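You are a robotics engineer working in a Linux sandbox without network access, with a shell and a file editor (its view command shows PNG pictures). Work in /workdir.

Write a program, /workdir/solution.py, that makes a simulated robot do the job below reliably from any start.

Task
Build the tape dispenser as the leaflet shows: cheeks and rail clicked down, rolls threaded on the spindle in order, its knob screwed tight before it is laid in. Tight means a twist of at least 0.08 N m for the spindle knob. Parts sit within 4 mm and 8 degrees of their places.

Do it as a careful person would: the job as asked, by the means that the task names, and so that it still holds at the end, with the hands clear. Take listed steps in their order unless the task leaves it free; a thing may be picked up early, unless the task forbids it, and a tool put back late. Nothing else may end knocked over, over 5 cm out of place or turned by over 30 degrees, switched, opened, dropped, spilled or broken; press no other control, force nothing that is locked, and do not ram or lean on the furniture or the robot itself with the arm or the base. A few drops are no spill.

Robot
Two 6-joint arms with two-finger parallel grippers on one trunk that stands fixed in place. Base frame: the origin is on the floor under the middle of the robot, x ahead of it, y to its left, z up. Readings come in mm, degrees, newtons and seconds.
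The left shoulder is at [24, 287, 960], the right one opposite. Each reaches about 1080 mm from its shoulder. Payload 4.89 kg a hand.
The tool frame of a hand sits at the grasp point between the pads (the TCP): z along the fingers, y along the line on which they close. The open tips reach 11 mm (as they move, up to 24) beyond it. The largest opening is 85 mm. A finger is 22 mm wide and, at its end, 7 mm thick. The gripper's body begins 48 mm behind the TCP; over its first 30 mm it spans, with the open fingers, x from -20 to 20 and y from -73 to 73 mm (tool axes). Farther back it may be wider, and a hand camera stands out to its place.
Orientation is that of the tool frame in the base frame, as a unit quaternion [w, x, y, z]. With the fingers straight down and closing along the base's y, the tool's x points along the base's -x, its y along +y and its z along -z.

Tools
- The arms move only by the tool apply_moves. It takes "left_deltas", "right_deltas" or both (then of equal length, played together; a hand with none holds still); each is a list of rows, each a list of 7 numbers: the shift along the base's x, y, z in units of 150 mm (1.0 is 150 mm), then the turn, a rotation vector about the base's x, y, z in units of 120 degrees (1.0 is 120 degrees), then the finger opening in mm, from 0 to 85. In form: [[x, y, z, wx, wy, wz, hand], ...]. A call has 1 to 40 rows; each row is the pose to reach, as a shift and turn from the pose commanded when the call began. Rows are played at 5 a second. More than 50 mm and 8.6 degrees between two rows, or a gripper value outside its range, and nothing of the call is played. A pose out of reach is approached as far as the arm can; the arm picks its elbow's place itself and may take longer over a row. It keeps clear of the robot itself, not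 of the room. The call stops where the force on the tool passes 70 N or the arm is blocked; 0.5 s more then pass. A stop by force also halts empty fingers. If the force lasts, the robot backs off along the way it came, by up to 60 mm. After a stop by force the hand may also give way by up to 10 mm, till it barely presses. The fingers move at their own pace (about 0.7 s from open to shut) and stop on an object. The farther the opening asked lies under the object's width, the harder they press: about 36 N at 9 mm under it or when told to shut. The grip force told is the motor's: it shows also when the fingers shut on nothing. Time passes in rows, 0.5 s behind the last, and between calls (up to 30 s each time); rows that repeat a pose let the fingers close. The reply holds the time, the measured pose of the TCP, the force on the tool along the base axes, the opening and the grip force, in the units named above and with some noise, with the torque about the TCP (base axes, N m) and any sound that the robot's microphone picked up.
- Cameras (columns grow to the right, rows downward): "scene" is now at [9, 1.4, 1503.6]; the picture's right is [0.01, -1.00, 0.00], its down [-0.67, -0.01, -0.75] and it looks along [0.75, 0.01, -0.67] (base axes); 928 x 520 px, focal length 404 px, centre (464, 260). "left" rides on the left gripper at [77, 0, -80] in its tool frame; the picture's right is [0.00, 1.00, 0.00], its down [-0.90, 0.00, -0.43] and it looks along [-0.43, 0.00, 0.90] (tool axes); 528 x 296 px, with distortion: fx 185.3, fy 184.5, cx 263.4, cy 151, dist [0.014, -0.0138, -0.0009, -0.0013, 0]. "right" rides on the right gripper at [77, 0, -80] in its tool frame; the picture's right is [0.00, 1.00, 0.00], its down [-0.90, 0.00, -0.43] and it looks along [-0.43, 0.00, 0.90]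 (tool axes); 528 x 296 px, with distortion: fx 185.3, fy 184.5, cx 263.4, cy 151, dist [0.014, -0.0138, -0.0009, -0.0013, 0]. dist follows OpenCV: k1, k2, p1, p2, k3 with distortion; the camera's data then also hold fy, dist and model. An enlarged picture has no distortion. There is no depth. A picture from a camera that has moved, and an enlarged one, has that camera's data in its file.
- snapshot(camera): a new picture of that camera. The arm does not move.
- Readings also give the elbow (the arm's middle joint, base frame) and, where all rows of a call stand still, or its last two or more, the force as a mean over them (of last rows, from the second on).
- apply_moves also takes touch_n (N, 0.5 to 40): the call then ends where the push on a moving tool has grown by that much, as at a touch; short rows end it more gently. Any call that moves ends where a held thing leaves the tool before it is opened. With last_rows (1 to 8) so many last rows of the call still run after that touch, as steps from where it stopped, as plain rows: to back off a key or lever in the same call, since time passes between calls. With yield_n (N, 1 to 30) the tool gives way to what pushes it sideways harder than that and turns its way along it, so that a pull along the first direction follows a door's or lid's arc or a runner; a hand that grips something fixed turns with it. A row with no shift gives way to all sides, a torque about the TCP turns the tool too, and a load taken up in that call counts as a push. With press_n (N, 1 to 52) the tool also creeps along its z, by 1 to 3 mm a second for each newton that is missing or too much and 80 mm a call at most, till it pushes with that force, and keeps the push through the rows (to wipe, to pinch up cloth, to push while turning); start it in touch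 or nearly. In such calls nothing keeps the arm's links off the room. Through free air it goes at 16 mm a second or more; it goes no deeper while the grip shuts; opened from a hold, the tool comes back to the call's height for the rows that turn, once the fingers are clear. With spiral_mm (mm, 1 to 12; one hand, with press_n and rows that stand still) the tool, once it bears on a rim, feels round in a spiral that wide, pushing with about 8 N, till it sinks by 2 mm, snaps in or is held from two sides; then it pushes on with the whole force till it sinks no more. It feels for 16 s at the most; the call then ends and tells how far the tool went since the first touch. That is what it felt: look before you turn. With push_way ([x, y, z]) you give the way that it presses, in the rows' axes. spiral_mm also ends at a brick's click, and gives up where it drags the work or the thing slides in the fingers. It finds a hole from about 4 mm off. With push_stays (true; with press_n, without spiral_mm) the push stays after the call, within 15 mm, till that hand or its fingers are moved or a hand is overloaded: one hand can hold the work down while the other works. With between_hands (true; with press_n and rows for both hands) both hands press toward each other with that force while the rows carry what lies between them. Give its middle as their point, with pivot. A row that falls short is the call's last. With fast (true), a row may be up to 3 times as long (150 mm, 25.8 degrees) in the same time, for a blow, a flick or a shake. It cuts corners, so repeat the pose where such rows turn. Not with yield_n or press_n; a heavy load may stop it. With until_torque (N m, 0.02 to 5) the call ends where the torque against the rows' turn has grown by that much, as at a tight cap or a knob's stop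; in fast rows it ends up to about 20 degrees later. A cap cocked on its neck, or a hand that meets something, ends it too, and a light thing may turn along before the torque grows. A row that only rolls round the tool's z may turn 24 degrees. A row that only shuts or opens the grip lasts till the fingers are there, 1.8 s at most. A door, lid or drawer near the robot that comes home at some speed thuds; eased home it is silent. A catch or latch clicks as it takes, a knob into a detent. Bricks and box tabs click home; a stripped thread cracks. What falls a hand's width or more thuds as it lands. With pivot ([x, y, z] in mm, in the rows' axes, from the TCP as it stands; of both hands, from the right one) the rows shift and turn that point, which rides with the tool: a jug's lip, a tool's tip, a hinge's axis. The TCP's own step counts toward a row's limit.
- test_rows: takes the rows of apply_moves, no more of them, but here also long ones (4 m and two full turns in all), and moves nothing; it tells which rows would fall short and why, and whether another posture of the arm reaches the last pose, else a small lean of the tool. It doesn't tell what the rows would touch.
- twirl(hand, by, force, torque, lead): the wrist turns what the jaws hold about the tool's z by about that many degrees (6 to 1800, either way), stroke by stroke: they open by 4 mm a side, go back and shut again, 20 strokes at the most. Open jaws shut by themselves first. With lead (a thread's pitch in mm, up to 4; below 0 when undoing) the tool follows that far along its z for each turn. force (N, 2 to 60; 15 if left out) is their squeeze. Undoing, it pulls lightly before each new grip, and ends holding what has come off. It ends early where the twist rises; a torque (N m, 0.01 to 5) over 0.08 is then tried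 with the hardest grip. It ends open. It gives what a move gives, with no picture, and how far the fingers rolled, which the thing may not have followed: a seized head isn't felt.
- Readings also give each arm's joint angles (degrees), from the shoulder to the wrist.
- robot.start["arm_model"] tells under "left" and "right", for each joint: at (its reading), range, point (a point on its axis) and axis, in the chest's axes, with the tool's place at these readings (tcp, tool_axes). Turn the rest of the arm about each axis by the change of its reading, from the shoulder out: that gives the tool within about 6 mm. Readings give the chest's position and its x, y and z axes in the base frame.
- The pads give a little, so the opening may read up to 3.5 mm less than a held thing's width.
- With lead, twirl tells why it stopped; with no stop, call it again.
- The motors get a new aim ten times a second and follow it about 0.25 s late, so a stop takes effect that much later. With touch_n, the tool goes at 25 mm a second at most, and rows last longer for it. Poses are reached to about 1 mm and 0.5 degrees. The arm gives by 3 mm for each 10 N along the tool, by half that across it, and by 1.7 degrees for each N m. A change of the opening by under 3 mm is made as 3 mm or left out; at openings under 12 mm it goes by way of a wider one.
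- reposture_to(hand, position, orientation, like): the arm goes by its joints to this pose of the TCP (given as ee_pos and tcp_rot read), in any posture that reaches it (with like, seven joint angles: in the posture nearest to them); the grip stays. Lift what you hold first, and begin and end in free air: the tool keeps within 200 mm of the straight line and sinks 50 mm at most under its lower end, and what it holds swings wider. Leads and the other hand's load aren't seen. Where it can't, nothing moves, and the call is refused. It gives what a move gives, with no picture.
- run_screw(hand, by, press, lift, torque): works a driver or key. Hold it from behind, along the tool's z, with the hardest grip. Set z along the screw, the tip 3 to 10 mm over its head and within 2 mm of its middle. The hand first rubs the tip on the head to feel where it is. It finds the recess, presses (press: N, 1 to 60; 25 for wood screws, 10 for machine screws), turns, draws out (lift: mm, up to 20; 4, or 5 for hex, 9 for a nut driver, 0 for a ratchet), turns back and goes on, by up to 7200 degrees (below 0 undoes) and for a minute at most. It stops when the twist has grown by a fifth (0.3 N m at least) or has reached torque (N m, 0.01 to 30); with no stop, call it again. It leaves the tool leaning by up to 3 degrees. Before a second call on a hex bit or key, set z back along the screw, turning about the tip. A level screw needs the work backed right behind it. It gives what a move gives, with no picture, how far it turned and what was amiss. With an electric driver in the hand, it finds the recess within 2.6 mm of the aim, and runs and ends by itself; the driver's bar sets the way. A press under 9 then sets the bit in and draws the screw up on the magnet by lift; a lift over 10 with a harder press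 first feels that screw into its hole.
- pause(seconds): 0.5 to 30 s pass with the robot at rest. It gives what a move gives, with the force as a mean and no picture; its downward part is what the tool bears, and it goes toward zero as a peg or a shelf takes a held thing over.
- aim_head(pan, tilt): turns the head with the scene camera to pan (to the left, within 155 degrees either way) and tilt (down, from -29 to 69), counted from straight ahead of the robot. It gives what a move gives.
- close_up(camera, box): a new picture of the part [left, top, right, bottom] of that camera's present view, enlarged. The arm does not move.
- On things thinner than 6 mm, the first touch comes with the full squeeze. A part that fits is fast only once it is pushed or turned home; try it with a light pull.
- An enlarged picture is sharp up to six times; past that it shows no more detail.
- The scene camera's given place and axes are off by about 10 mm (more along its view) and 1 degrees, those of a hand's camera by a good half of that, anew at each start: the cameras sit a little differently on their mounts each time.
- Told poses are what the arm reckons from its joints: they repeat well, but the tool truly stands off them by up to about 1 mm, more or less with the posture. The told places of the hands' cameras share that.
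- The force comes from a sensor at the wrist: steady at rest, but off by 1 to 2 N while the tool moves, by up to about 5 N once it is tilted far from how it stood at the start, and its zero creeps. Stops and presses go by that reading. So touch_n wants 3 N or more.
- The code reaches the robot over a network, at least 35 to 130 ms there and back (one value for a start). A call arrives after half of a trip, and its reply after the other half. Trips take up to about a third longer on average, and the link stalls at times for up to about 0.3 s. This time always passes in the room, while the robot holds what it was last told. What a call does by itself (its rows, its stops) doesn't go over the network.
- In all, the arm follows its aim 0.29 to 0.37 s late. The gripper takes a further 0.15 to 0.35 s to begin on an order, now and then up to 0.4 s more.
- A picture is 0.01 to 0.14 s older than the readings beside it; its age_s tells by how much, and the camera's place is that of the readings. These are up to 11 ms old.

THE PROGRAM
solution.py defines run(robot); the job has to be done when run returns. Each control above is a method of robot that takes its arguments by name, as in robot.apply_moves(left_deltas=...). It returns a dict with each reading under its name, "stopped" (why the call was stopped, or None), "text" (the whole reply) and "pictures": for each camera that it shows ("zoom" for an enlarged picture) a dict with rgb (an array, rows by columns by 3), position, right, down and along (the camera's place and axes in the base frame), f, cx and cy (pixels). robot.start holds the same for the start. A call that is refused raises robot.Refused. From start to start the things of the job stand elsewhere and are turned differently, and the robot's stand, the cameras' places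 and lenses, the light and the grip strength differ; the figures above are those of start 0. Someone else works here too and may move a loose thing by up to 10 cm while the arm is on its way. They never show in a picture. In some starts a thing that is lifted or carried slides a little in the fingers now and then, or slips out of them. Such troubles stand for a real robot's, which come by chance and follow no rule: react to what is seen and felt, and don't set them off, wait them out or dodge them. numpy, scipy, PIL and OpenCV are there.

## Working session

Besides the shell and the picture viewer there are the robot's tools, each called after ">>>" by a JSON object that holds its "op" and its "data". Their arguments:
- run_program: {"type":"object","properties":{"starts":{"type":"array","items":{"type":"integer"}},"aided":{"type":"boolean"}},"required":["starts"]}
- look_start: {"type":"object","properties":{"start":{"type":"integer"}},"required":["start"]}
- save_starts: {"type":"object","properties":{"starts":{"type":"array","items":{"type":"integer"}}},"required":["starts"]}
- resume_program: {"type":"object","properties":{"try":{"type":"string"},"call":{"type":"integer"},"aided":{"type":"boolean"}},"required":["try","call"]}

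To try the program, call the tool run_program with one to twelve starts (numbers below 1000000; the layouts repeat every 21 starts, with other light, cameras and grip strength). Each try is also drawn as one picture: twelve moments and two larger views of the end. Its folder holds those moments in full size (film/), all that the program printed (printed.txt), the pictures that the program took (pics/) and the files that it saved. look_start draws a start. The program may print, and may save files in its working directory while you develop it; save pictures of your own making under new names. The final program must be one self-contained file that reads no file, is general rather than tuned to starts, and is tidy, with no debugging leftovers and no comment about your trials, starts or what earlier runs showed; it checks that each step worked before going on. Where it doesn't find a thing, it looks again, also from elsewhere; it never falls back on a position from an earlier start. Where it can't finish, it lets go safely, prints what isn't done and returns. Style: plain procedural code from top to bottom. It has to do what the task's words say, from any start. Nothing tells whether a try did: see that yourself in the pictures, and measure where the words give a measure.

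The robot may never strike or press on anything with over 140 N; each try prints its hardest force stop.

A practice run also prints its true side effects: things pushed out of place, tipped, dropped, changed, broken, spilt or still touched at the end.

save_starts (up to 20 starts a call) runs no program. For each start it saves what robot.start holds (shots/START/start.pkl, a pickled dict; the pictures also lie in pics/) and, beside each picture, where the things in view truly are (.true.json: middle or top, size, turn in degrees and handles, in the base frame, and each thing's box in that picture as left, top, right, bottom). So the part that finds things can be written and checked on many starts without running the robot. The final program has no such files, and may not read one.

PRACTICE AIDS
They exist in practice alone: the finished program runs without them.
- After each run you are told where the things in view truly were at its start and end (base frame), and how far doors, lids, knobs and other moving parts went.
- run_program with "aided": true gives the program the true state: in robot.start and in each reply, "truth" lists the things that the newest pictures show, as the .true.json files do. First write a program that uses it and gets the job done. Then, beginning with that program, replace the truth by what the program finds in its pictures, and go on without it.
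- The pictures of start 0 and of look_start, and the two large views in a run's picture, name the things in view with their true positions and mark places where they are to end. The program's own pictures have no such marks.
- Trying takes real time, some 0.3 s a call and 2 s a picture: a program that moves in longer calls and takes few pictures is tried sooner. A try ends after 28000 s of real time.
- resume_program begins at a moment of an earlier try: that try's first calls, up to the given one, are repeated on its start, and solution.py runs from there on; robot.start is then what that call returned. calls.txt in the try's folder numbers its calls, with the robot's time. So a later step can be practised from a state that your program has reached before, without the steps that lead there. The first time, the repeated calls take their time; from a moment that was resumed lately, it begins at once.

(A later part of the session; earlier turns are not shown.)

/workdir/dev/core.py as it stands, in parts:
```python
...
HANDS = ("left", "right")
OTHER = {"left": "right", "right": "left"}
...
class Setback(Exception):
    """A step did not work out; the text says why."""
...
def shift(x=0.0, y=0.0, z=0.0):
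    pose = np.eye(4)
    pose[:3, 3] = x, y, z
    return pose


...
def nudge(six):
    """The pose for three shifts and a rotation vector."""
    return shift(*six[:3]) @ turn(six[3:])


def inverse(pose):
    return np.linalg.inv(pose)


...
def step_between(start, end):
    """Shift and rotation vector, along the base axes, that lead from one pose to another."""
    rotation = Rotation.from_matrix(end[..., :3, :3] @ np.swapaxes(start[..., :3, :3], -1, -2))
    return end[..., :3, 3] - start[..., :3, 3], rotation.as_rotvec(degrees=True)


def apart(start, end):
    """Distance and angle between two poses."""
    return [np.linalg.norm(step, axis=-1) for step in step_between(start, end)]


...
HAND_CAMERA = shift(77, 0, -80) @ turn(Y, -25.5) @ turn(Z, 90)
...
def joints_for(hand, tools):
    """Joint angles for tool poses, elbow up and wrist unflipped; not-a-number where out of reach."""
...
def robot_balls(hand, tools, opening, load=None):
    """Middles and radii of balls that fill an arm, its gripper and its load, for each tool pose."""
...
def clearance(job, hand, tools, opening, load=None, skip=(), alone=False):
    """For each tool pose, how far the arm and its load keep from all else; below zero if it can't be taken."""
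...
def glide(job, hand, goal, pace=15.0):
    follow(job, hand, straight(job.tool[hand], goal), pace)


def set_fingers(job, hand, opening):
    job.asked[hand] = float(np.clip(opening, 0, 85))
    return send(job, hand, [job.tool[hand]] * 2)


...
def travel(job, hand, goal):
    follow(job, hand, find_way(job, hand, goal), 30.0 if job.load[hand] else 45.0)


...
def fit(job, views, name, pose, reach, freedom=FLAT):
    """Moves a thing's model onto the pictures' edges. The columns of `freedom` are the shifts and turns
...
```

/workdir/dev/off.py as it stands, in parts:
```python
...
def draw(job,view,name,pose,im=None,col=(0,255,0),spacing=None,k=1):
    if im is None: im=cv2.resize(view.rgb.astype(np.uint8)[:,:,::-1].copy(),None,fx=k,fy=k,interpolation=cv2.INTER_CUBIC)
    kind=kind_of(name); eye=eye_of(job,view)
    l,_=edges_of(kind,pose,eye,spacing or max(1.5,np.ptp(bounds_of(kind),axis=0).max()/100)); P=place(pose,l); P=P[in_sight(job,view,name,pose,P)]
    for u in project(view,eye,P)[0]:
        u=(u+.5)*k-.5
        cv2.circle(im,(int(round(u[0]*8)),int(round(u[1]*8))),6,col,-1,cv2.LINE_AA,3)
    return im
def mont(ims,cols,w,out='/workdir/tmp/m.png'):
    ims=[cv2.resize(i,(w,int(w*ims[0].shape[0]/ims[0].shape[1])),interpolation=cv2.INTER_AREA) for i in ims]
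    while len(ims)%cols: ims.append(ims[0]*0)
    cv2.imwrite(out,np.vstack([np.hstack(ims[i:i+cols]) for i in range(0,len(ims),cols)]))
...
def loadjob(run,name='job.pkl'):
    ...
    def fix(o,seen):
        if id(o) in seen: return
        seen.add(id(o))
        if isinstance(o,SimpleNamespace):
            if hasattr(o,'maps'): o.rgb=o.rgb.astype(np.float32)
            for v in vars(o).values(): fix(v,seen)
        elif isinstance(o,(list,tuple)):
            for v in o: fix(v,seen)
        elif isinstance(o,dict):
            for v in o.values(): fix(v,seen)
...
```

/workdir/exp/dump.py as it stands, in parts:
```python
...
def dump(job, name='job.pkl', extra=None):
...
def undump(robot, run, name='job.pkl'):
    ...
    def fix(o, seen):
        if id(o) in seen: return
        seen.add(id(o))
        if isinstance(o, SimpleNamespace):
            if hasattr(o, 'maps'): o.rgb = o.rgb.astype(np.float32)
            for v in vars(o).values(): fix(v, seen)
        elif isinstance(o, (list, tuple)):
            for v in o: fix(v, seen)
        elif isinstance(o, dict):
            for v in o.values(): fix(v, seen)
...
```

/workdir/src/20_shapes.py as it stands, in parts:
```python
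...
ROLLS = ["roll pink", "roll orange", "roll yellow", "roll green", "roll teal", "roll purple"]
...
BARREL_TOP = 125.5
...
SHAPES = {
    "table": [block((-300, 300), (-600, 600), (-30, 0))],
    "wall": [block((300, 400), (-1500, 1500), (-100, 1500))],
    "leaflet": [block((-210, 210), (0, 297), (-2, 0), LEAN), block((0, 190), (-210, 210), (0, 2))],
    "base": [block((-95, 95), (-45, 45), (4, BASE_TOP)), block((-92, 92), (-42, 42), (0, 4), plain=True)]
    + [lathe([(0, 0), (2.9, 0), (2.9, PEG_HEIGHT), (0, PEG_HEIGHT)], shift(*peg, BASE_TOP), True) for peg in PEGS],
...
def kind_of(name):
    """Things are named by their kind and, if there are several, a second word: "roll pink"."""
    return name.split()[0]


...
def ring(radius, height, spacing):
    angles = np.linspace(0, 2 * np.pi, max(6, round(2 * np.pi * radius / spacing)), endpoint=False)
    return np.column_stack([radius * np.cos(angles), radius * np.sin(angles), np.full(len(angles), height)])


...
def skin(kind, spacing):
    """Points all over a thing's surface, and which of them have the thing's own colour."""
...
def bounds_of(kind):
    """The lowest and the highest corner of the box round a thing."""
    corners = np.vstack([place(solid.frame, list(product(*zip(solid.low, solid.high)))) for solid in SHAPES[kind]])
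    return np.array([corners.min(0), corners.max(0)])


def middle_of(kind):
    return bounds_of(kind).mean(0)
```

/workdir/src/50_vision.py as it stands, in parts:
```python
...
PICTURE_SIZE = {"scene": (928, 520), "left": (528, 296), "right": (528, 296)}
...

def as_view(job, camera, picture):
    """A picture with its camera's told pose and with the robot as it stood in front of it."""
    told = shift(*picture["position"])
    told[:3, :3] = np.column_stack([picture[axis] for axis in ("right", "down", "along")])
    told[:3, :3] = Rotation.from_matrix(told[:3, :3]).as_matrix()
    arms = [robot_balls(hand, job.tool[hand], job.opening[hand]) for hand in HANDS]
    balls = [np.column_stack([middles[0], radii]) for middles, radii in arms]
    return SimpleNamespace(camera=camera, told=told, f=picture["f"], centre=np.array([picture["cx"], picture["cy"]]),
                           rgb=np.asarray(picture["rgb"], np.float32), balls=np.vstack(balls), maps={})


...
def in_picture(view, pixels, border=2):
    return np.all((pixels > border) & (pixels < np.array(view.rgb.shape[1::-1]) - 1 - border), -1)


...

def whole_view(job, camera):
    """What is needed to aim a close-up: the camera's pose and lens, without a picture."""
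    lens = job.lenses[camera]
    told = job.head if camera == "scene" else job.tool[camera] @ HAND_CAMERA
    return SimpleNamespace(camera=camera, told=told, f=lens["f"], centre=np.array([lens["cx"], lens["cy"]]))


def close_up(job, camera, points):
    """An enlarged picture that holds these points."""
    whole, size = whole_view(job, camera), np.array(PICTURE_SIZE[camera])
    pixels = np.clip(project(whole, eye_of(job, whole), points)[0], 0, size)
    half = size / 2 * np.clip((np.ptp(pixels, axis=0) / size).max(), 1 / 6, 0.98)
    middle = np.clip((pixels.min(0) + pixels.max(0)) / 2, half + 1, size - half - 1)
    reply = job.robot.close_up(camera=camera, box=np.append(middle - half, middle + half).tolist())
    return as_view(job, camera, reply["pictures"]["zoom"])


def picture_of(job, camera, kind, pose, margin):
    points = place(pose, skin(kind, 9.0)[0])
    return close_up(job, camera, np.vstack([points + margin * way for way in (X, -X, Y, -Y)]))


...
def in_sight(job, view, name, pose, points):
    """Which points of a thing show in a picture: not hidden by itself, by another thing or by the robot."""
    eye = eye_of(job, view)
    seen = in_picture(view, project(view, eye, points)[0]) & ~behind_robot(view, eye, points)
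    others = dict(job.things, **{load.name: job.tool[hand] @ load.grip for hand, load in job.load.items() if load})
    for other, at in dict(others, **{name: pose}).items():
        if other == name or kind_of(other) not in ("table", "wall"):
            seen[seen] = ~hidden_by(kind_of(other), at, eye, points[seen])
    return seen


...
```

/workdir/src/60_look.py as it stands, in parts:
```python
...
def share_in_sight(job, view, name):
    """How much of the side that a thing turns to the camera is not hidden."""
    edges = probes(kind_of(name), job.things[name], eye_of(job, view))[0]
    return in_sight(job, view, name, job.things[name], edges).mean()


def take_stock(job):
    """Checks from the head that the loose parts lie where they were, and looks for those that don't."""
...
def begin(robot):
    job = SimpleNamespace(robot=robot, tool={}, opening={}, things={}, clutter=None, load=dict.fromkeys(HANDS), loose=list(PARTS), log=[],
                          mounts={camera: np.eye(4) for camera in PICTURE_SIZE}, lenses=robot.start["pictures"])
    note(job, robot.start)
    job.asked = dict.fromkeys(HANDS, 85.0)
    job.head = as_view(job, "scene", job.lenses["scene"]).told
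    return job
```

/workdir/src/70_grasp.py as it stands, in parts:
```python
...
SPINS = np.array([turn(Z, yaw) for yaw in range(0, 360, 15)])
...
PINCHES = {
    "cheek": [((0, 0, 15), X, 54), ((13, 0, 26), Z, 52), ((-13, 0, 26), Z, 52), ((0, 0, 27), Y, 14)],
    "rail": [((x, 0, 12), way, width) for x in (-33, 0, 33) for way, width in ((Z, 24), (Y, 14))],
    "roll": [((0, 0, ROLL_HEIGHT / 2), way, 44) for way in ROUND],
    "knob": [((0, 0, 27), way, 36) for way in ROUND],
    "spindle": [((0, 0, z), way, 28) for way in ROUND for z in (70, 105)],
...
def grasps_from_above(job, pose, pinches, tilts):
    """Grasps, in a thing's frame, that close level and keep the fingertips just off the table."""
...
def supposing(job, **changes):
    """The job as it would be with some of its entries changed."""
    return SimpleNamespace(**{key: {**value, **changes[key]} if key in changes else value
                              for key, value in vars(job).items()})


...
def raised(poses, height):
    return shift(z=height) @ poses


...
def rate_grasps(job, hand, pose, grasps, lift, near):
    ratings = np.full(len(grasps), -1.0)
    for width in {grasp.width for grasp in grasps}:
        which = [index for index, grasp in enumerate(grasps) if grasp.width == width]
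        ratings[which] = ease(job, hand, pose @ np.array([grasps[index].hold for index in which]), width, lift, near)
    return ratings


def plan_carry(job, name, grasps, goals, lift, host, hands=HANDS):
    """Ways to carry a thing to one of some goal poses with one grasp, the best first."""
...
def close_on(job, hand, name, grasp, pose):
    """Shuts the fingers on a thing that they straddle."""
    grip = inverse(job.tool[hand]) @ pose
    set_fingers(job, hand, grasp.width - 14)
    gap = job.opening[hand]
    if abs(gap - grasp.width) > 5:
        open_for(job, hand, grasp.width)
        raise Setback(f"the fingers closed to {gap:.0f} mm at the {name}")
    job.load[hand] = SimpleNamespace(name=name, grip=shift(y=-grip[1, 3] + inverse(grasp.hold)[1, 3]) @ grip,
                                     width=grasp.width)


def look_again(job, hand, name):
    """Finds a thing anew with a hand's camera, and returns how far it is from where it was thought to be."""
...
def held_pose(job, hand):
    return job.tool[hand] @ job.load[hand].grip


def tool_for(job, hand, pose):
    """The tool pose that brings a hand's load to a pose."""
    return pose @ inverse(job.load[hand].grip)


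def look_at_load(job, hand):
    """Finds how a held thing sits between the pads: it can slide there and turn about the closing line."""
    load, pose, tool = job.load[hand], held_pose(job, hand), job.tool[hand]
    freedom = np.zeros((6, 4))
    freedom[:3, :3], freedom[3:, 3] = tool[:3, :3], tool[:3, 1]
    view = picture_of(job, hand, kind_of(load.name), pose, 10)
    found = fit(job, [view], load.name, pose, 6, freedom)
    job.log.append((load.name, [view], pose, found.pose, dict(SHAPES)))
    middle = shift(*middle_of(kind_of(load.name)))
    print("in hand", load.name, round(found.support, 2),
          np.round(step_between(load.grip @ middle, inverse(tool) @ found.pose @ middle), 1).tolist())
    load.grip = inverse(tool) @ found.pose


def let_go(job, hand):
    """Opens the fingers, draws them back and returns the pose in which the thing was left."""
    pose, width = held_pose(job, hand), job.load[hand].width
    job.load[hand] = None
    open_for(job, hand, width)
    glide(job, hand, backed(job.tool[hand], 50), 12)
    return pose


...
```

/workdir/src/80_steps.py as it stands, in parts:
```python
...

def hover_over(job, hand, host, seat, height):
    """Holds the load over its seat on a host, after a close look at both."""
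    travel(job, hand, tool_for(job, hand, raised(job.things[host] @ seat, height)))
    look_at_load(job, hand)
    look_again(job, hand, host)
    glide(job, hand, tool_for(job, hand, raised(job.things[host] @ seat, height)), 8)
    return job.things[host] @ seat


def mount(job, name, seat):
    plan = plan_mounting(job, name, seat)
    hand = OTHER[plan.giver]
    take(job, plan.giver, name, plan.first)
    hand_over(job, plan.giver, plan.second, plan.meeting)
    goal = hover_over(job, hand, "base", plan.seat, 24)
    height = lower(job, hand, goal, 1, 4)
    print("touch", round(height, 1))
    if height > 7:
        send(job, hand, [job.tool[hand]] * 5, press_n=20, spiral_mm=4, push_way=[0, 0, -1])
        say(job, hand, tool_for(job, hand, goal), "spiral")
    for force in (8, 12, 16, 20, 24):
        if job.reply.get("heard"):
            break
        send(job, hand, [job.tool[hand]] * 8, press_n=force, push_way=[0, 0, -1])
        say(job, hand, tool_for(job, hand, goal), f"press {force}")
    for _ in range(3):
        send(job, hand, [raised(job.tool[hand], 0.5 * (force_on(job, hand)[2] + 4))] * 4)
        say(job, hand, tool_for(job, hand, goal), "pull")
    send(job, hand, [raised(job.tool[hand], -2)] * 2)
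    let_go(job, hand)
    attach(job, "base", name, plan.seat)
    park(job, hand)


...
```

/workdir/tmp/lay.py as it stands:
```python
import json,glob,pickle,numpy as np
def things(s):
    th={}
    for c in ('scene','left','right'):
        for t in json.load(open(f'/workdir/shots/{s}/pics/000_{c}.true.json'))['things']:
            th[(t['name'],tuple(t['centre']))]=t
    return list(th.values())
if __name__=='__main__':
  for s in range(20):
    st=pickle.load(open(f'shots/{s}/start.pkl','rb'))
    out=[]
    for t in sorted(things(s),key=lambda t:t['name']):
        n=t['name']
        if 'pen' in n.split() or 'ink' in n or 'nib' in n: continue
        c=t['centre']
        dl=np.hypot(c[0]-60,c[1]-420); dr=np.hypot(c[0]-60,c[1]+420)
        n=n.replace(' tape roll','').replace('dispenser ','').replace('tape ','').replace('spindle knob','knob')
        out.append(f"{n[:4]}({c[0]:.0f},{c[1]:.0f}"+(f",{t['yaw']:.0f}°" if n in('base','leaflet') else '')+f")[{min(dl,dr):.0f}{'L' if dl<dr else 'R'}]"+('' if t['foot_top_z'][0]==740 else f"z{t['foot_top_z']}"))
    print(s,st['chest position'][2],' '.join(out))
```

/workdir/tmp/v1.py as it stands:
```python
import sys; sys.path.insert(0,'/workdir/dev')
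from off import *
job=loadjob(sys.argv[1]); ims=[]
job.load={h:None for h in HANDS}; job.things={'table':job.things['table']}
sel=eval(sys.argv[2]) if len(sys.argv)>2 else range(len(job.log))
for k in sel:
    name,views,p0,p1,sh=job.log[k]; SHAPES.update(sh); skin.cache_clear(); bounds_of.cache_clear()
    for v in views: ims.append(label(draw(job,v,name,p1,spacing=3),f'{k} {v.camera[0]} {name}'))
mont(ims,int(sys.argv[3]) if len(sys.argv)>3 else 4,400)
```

```bash
cd /workdir && sed -i 's/^mont(ims,int(sys.argv\[3\]) if len(sys.argv)>3 else 4,400)/c=int(sys.argv[3]) if len(sys.argv)>3 else 4; mont(ims,c,min(528,1600\/\/c))/' tmp/v1.py && python tmp/v1.py 022_start19 "[-4,-3,-2,-1]" 2
```

```text
(no output)
```

View /workdir/tmp/m.png

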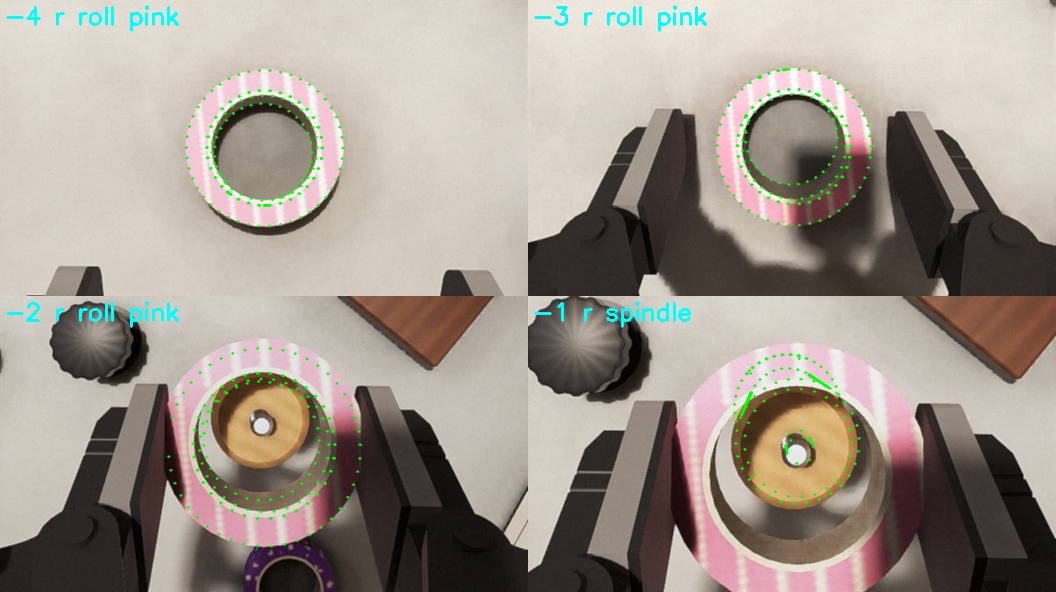

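```bash
cd /workdir && cat > tmp/v3.py <<'E'
import sys; sys.path.insert(0,'/workdir/dev')
from off import *
job=loadjob(sys.argv[1]); job.load={h:None for h in HANDS}; job.things={'table':job.things['table']}
ims=[]
for k in eval(sys.argv[2]):
    name,views,p0,p1,sh=job.log[k]; SHAPES.update(sh); skin.cache_clear(); bounds_of.cache_clear(); v=views[0]
    tool=v.told@inverse(HAND_CAMERA); tool[:3,:3]=job.tool['right'][:3,:3] if k==-2 else tool[:3,:3]
    freedom = np.zeros((6, 4)); freedom[:3, :3], freedom[3:, 3] = tool[:3, :3], tool[:3, 1]
    m=shift(*middle_of(kind_of(name)))
    for reach in (1.5,2.5,4,6):
        t=time.time(); f=fit(job,[v],name,p0,reach,freedom)
        print(k,name,reach,round(f.support,2),np.round(step_between(inverse(tool)@p0@m,inverse(tool)@f.pose@m),1).tolist(),round(time.time()-t,2))
        ims.append(draw(job,v,name,f.pose,spacing=2))
mont(ims,2,700)
E
python tmp/v3.py 022_start19 "[-2]"
```

```text
-2 roll pink 1.5 0.41 [[-3.4, -1.1, 2.5], [0.0, 1.1, 0.0]] 0.02
-2 roll pink 2.5 0.4 [[-3.4, -1.1, 2.5], [0.0, 1.0, 0.0]] 0.01
-2 roll pink 4 0.41 [[-4.3, -1.0, 3.3], [-0.0, -1.7, 0.0]] 0.02
-2 roll pink 6 0.39 [[-5.8, -0.6, 4.5], [-0.0, -6.3, -0.0]] 0.01
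```

View /workdir/tmp/m.png

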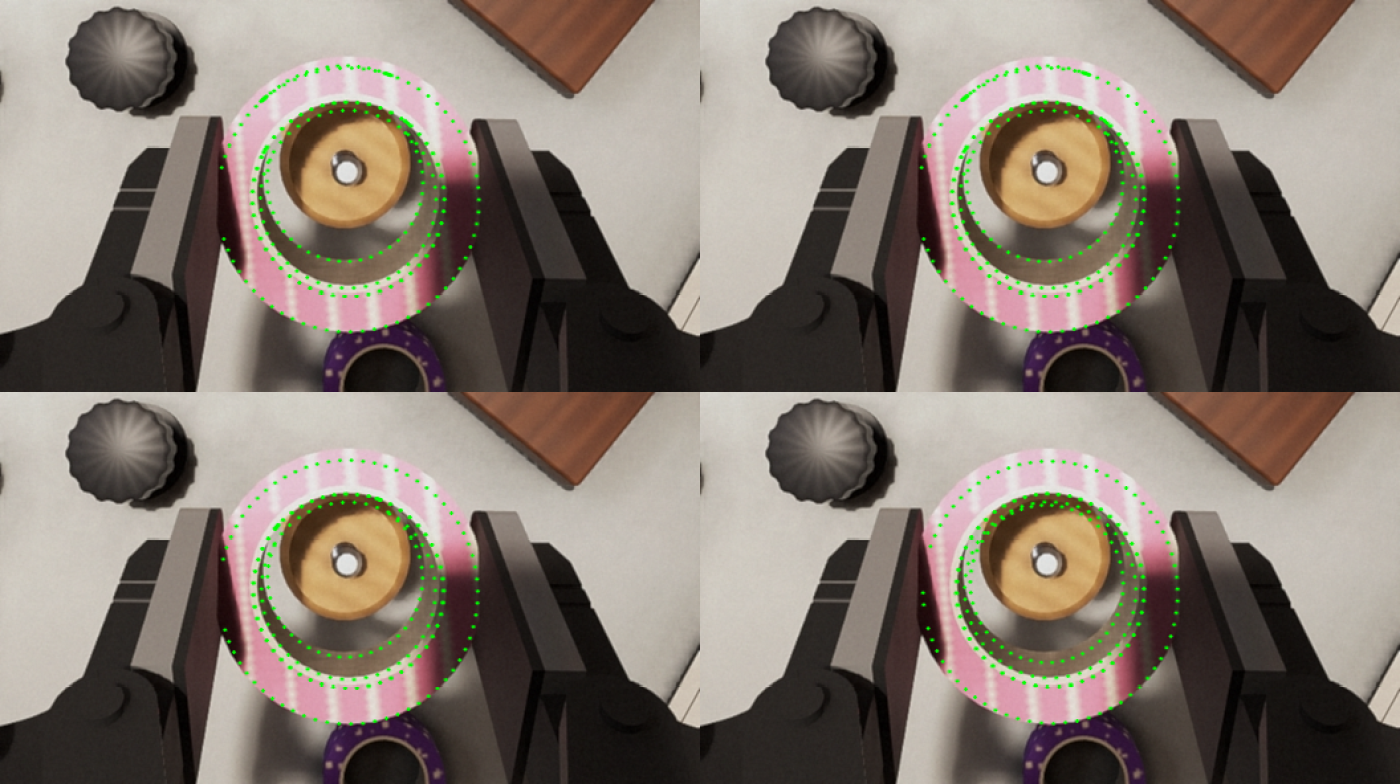

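```bash
cd /workdir && cat > tmp/v3.py <<'E'
import sys; sys.path.insert(0,'/workdir/dev')
from off import *
job=loadjob(sys.argv[1]); job.load={h:None for h in HANDS}; job.things={'table':job.things['table']}
ims=[]
for k in eval(sys.argv[2]):
    name,views,p0,p1,sh=job.log[k]; SHAPES.update(sh); skin.cache_clear(); bounds_of.cache_clear(); v=views[0]
    tool=job.tool['right']
    freedom = np.zeros((6, 4)); freedom[:3, :3], freedom[3:, 3] = tool[:3, :3], tool[:3, 1]
    m=shift(*middle_of(kind_of(name))); res=[]
    for x,z,r in product((-6,-3,0,3,6),(-6,-3,0,3,6),(-8,0,8)):
        c=(p0@m)[:3,3]; st=shift(*c)@nudge(freedom@[x,0,z,r])@shift(*-c)@p0
        f=fit(job,[v],name,st,3,freedom); res.append((f.support,f.pose))
    res.sort(key=lambda r:-r[0])
    for s,p in res[:4]+res[10:60:10]: print(round(s,2),np.round(step_between(inverse(tool)@p0@m,inverse(tool)@p@m),1).tolist())
    ims+=[draw(job,v,name,p0,spacing=2),draw(job,v,name,res[0][1],spacing=2)]
mont(ims,2,700)
E
python tmp/v3.py 022_start19 "[-2]"
```

```text
0.42 [[-3.8, -0.9, 2.5], [-0.0, -2.1, 0.0]]
0.42 [[-4.5, -0.4, 3.7], [-0.0, -3.0, 0.0]]
0.41 [[-4.3, -0.2, 3.6], [-0.0, -3.3, 0.0]]
0.41 [[-4.5, -0.9, 3.4], [0.0, -1.9, 0.0]]
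0.41 [[-3.4, -1.1, 2.5], [0.0, 1.0, 0.0]]
0.4 [[-4.0, -1.0, 3.0], [0.0, -0.4, -0.0]]
0.37 [[-1.2, -1.2, 0.7], [0.0, 6.3, 0.0]]
0.34 [[5.9, -0.7, 3.0], [0.0, 4.0, -0.0]]
0.31 [[1.4, -0.2, -8.6], [-0.0, 4.6, 0.0]]
```

View /workdir/tmp/m.png

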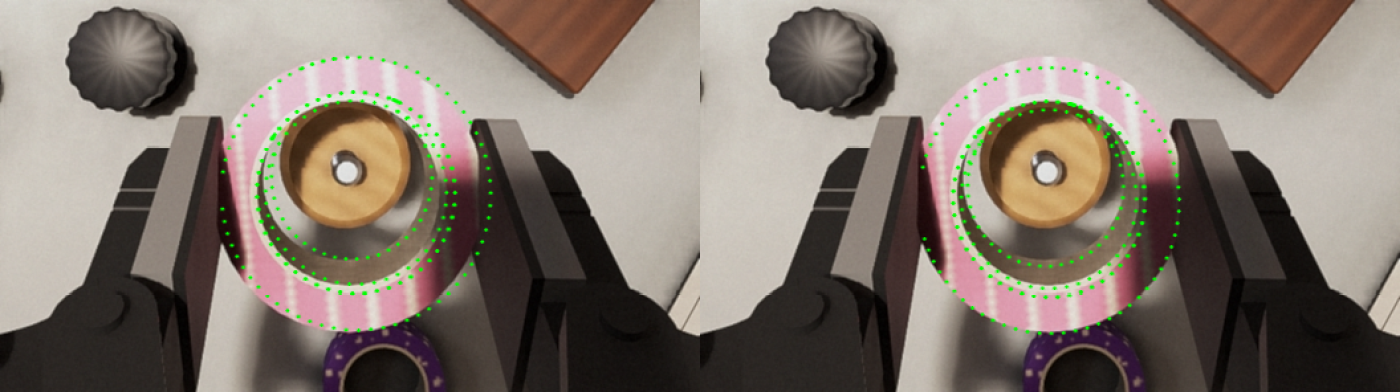

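```bash
cd /workdir && python - <<'E'
import sys; sys.path.insert(0,'/workdir/dev')
from off import *
job=loadjob('022_start19'); print(job.opening, job.asked)
E
grep -n "done at" runs/022_start19/printed.txt; tail -14 runs/022_start19/calls.txt; head -16 runs/022_start19/printed.txt | cut -c1-200
```

```text
{'left': 42.4, 'right': 43.2} {'left': 42.0, 'right': 30.0}
18:== step 0 done at 212.3
31:== step 1 done at 281.2
46:== step 2 done at 356.4
125 347.8 s apply_moves
126 349.2 s apply_moves
127 351.9 s apply_moves
128 356.4 s apply_moves
129 359.2 s apply_moves
130 363.7 s apply_moves
131 363.8 s close_up
132 368.2 s apply_moves
133 368.3 s close_up
134 370.1 s apply_moves
135 372.1 s apply_moves
136 375.9 s apply_moves
137 376.0 s close_up
138 376.1 s close_up
look cheek two [ 0.1 -0.4] 0.66
SETBACK the cheek two is not where it was
gone cheek two
found cheek two False [743. 170. 746.] 0.48
look cheek two [-0.9 -1. ] 0.47
look cheek two [-0.4  0. ] 0.57
in hand cheek two 0.63 [[0.5, 0.2, -1.5], [0.0, -0.3, 0.0]]
in hand cheek two 0.62 [[-1.3, 0.1, -0.0], [-0.0, 0.9, -0.0]]
look base [-1.3  0.5] 0.41
touch 3.0
press 8 [0.4 0.  2.8] [ 0.4 -0.2  0.2] F [-1.8, 0.3, 7.6] T [-0.19, -0.03, -0.01] gap 14.0 
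press 12 [0.4 0.  2.7] [ 0.4 -0.2  0.1] F [-0.3, -0.4, 11.8] T [-0.15, 0.0, -0.01] gap 14.0 
press 16 [0.3 0.  2.6] [ 0.4 -0.3  0.1] F [-1.2, -0.6, 15.6] T [-0.18, -0.02, -0.03] gap 14.0 
press 20 [0.4 0.  1.9] [ 0.2 -0.2  0.1] F [-5.1, -2.7, 19.0] T [-0.18, 0.06, -0.04] gap 14.0 heard: snap
pull [ 0.3 -0.1  1.9] [ 0.4 -0.2  0.1] F [2.6, 0.9, 0.7] T [-0.1, -0.15, -0.01] gap 14.0 
pull [0.6 0.  2.5] [ 0.5 -0.1  0.2] F [-0.6, 0.0, -4.0] T [0.02, -0.15, -0.01] gap 14.0 
```

```bash
cd /workdir && python - <<'E'
p='src/50_vision.py'; s=open(p).read()
s=s.replace('''def as_view(job, camera, picture):
    """A picture with its camera's told pose and with the robot as it stood in front of it."""
    told = shift(*picture["position"])
    told[:3, :3] = np.column_stack([picture[axis] for axis in ("right", "down", "along")])
    told[:3, :3] = Rotation.from_matrix(told[:3, :3]).as_matrix()
    arms = [robot_balls(hand, job.tool[hand], job.opening[hand]) for hand in HANDS]
    balls = [np.column_stack([middles[0], radii]) for middles, radii in arms]
    return SimpleNamespace(camera=camera, told=told, f=picture["f"], centre=np.array([picture["cx"], picture["cy"]]),
                           rgb=np.asarray(picture["rgb"], np.float32), balls=np.vstack(balls), maps={})
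''','''def told_pose(picture):
    told = shift(*picture["position"])
    told[:3, :3] = Rotation.from_matrix(np.column_stack([picture[axis] for axis in ("right", "down", "along")])).as_matrix()
    return told


def whole_view(job, camera):
    """What a camera would see now: its pose and lens, and the robot and its loads in front of it."""
    lens = job.lenses[camera]
    arms = [robot_balls(hand, job.tool[hand], job.opening[hand]) for hand in HANDS]
    return SimpleNamespace(camera=camera, told=told_pose(lens) if camera == "scene" else job.tool[camera] @ HAND_CAMERA,
                           f=lens["f"], centre=np.array([lens["cx"], lens["cy"]]), size=np.array(PICTURE_SIZE[camera]),
                           balls=np.vstack([np.column_stack([middles[0], radii]) for middles, radii in arms]),
                           loads={load.name: job.tool[hand] @ load.grip for hand, load in job.load.items() if load})


def as_view(job, camera, picture):
    view = whole_view(job, camera)
    view.told, view.f, view.centre = told_pose(picture), picture["f"], np.array([picture["cx"], picture["cy"]])
    view.rgb, view.maps = np.asarray(picture["rgb"], np.float32), {}
    view.size = np.array(view.rgb.shape[1::-1])
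    return view
''')
a=s.index('def whole_view(job, camera):\n    """What is needed'); b=s.index("def close_up")
s=s[:a]+s[b:]
s=s.replace("(pixels < np.array(view.rgb.shape[1::-1]) - 1 - border)","(pixels < view.size - 1 - border)")
s=s.replace('''    whole, size = whole_view(job, camera), np.array(PICTURE_SIZE[camera])
''','''    whole = whole_view(job, camera)
    size = whole.size
''')
s=s.replace('''    others = dict(job.things, **{load.name: job.tool[hand] @ load.grip for hand, load in job.load.items() if load})
    for other, at in dict(others, **{name: pose}).items():''','''    for other, at in {**job.things, **view.loads, name: pose}.items():''')
open(p,'w').write(s)
p='src/60_look.py'; s=open(p).read()
s=s.replace('''    job.head = as_view(job, "scene", job.lenses["scene"]).told
''','')
open(p,'w').write(s)
for p in ('exp/dump.py','dev/off.py'):
    s=open(p).read()
    s=s.replace("if hasattr(o, 'maps'): o.rgb = o.rgb.astype(np.float32)","if hasattr(o, 'maps'): o.rgb = o.rgb.astype(np.float32); o.size = np.array(o.rgb.shape[1::-1]); vars(o).setdefault('loads', {})")
    s=s.replace("if hasattr(o,'maps'): o.rgb=o.rgb.astype(np.float32)","if hasattr(o,'maps'): o.rgb=o.rgb.astype(np.float32); o.size=np.array(o.rgb.shape[1::-1]); vars(o).setdefault('loads',{})")
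    open(p,'w').write(s)
p='src/70_grasp.py'; s=open(p).read()
s=s.replace("    set_fingers(job, hand, grasp.width - 14)\n","    set_fingers(job, hand, grasp.width - (4 if grasp.width == 44 else 14))\n")
a=s.index("def look_at_load"); b=s.index("def let_go")
s=s[:a]+'''def look_at_load(job, hand):
    """Finds how a held thing sits between the pads: it can slide there and turn about the closing line."""
    load, pose, tool = job.load[hand], held_pose(job, hand), job.tool[hand]
    freedom, middle = np.zeros((6, 4)), shift(*middle_of(kind_of(load.name)))
    freedom[:3, :3], freedom[3:, 3] = tool[:3, :3], tool[:3, 1]
    view, centre, fits = picture_of(job, hand, kind_of(load.name), pose, 10), (pose @ middle)[:3, 3], []
    for x, z, twist in product((0, -5, 5), (0, -5, 5), (0, -10, 10)):
        start = shift(*centre) @ nudge(freedom @ [x, 0, z, twist]) @ shift(*-centre) @ pose
        found = fit(job, [view], load.name, start, 3.5, freedom)
        distance, angle = apart(pose @ middle, found.pose @ middle)
        fits.append((found.support - 0.004 * distance - 0.003 * angle, found))
    found = max(fits, key=lambda pair: pair[0])[1]
    job.log.append((load.name, [view], pose, found.pose, dict(SHAPES)))
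    print("in hand", load.name, round(found.support, 2), round(job.opening[hand], 1),
          np.round(step_between(load.grip @ middle, inverse(tool) @ found.pose @ middle), 1).tolist())
    load.grip = inverse(tool) @ found.pose


'''+s[b:]
open(p,'w').write(s)
p='src/80_steps.py'; s=open(p).read()
a=s.index("def hover_over"); b=s.index("def mount")
s=s[:a]+'''def hover_over(job, hand, host, seat, height):
    """Holds the load over its seat on a host, after a close look at both from there or from beside it."""
    above = tool_for(job, hand, raised(job.things[host] @ seat, height))
    offsets = np.vstack([np.zeros(3), ring(45, 0, 35), ring(70, 0, 55)])
    poses = np.array([shift(*offset) @ above for offset in offsets])
    room = clearance(job, hand, poses, job.opening[hand], job.load[hand])
    trials = [supposing(job, tool={hand: pose}) for pose in poses]
    sight = np.array([share_in_sight(trial, whole_view(trial, hand), host) for trial in trials])
    worth = sight - np.linalg.norm(offsets, axis=1) / 400 - (room < min(room[0] - 1, 10))
    travel(job, hand, poses[worth.argmax()])
    look_at_load(job, hand)
    look_again(job, hand, host)
    glide(job, hand, tool_for(job, hand, raised(job.things[host] @ seat, height)))
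    return job.things[host] @ seat


'''+s[b:]
s+='''

def side_grasps(job, pose):
    return grasps_from_above(job, pose, PINCHES["rolls"], (-90, -75, -60, -45, 45, 60, 75, 90))


def plan_screwing(job):
    """Chooses the hand that turns the knob, and where the other one holds the rolls down meanwhile."""
    spindle, plans = job.things["spindle"], []
    tops, sides = grasps_from_above(job, job.things["knob"], PINCHES["knob"], [0]), side_grasps(job, spindle)
    for hand in HANDS:
        carries = plan_carry(job, "knob", tops, spindle @ shift(z=BARREL_TOP) @ SPINS, 35, "spindle", [hand])
        if not carries:
            continue
        plan = min(carries, key=lambda plan: abs(joints_for(hand, plan.goal @ plan.grasp.hold)[0, 5]))
        ratings = rate_grasps(job, OTHER[hand], spindle, sides, 0, ("spindle", "table"))
        good = np.flatnonzero(ratings > 0)
        for spin in SPINS[::3] if len(good) else []:
            turning = supposing(job, tool={hand: plan.goal @ spin @ plan.grasp.hold}, opening={hand: 46})
            room = clearance(turning, OTHER[hand], [spindle @ sides[index].hold for index in good], 62, None, job.things)
            ratings[good] = np.minimum(ratings[good], (room - 4) / 15)
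        if ratings.max() > 0:
            plan.side, plan.worth = sides[ratings.argmax()], min(plan.worth, ratings.max())
            plans.append(plan)
    return max(plans, key=lambda plan: plan.worth, default=None)
'''
open(p,'w').write(s)
E
cat > exp/e6.py <<'E'
def run(robot):
    job = undump(robot, '022_start19', 's2.pkl')
    try:
        steps = [(thread_roll, n) for n in ROLLS]
        for k, (f, *a) in enumerate(steps):
            for i in range(2):
                try:
                    f(job, *a); break
                except Setback as e:
                    print('SETBACK', e)
                    if any(job.load.values()): raise
                    take_stock(job)
            else: raise Setback('twice')
            log = job.log; job.log = []; dump(job, f's{k+3}.pkl'); job.log = log
            print('== step', k + 3, 'done at', job.reply['time_s'])
    finally:
        dump(job)
E
python build.py exp/dump.py exp/e6.py
```

```text
1535 lines
```

>>> {"op": "resume_program", "data": {"try": "022_start19", "call": 128}}

```text
start 19: the program ran to its end; ended at 580 s after 94 calls; force stops 0; side effects: none; picture: runs/023_start19/film.png
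truly, at the start (base frame, mm): dispenser base middle [767.0, 10.0, 755.0], turned 36.0 degrees; tape spindle middle [628.0, -70.0, 809.0], turned 3.0 degrees; pink tape roll middle [524.0, -115.0, 747.0], turned -48.0 degrees; orange tape roll middle [404.0, -76.0, 747.0], turned -125.0 degrees; yellow tape roll middle [567.0, -225.0, 747.0], turned -136.0 degrees; green tape roll middle [482.0, -19.0, 747.0], turned -139.0 degrees; teal tape roll middle [597.0, 116.0, 747.0], turned -45.0 degrees; purple tape roll middle [622.0, -167.0, 747.0], turned -95.0 degrees; dispenser cheek middle [590.0, 14.0, 747.0], turned -172.0 degrees; dispenser cheek middle [669.0, 193.0, 747.0], turned 142.0 degrees; tape rail middle [678.0, 88.0, 747.0], turned 66.0 degrees; spindle knob middle [560.0, -30.0, 756.0], turned 54.0 degrees; red pen barrel middle [852.0, 279.0, 805.0], turned 135.0 degrees; green ink cartridge middle [817.0, 315.0, 775.0], turned 135.0 degrees; blue pen barrel middle [887.0, 315.0, 805.0], turned 135.0 degrees; red ink cartridge middle [852.0, 350.0, 775.0], turned 135.0 degrees
truly, at the end (base frame, mm): dispenser base middle [766.0, 10.0, 755.0], turned 36.0 degrees; tape spindle middle [628.0, -70.0, 809.0], turned 3.0 degrees; pink tape roll middle [629.0, -70.0, 780.0], turned -53.0 degrees; orange tape roll middle [628.0, -71.0, 795.0], turned -144.0 degrees; yellow tape roll middle [629.0, -70.0, 810.0], turned -121.0 degrees; green tape roll middle [629.0, -70.0, 825.0], turned -156.0 degrees; teal tape roll middle [628.0, -77.0, 866.0], turned -46.0 degrees; purple tape roll middle [625.0, -175.0, 747.0], turned 97.0 degrees; dispenser cheek middle [712.0, -17.0, 787.0], turned -144.0 degrees; dispenser cheek middle [808.0, 53.0, 787.0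], turned -144.0 degrees; tape rail middle [785.0, -17.0, 773.0], turned 36.0 degrees; spindle knob middle [560.0, -30.0, 756.0], turned 54.0 degrees
 tool changed by as much as was asked; the commanded pose now lies on the row's line, as far along as the tool got
== step 3 done at 411.0
roll orange right -30 0.92
look roll orange [-0.1  2. ] 0.5
look roll orange [-0.6  1.5] 0.36
in hand roll orange 0.64 43.6 [[1.3, 0.7, -2.1], [0.0, 0.1, -0.0]]
look spindle [0.7 1.6] 0.36
touch 1.0
down [-0.3 -0.4  1. ] [ 0.1  0.1 -0.1] F [-1.0, 0.1, 0.4] T [0.06, -0.1, -0.05] gap 43.6 stopped in row 27 (right hand): the force on the tool changed by as much as was asked; the commanded pose now lies on the row's line, as far along as the tool got
== step 4 done at 446.7
roll yellow right -15 0.95
look roll yellow [-1.  0.] 0.51
look roll yellow [ 0.  -0.8] 0.45
in hand roll yellow 0.7 42.8 [[0.7, -0.9, -1.6], [-0.0, -0.5, -0.0]]
look spindle [-0.6 -1.9] 0.36
touch 1.5
down [0.6 0.5 1.5] [-0.  -0.4  0.1] F [-0.2, 0.8, 0.8] T [-0.09, 0.0, 0.01] gap 42.8 stopped in row 23 (right hand): the force on the tool changed by as much as was asked; the commanded pose now lies on the row's line, as far along as the tool got
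== step 5 done at 479.8
roll green right -15 0.96
look roll green [-1.1  1.8] 0.57
look roll green [-0.6  0.6] 0.52
in hand roll green 0.57 43.6 [[1.1, 0.5, -1.2], [-0.0, 0.1, 0.0]]
look spindle [0.3 1.9] 0.43
touch 0.8
down [0.2 0.4 0.8] [-0.2 -0.   0.1] F [-0.1, -0.1, 0.8] T [0.03, -0.01, -0.01] gap 43.6 stopped in row 21 (right hand): the force on the tool changed by as much as was asked; the commanded pose now lies on the row's line, as far along as the tool got
== step 6 done at 515.8
roll teal left -15 0.94
look roll teal [ 0.3 -1.3] 0.41
look roll teal [-0.2 -0.7] 0.4
in hand roll teal 0.7 43.6 [[0.7, 1.0, -1.0], [-0.0, -0.3, 0.0]]
look spindle [ 0.3 -8. ] 0.19
touch 33.4
down [ 0.5 -0.3 33.4] [-0.2 -0.2 -0.2] F [-0.2, 1.1, -0.7] T [-0.2, -0.03, 0.03] gap 43.6 stopped in row 9 (left hand): the force on the tool changed by as much as was asked; the commanded pose now lies on the row's line, as far along as the tool got
== step 7 done at 549.9
roll purple right 0 0.98
look roll purple [0.  1.5] 0.48
look roll purple [0.5 0.5] 0.48
in hand roll purple 0.67 43.6 [[0.4, 0.8, -0.5], [-0.0, -0.0, 0.0]]
look spindle [-0.1  8. ] 0.33
touch 33.7
down [ 0.8  0.2 33.7] [ 0.1  0.  -0.1] F [-0.1, 0.4, 1.4] T [-0.02, 0.03, 0.02] gap 43.6 stopped in row 6 (right hand): the force on the tool changed by as much as was asked; the commanded pose now lies on the row's line, as far along as the tool got
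== step 8 done at 580.0
```

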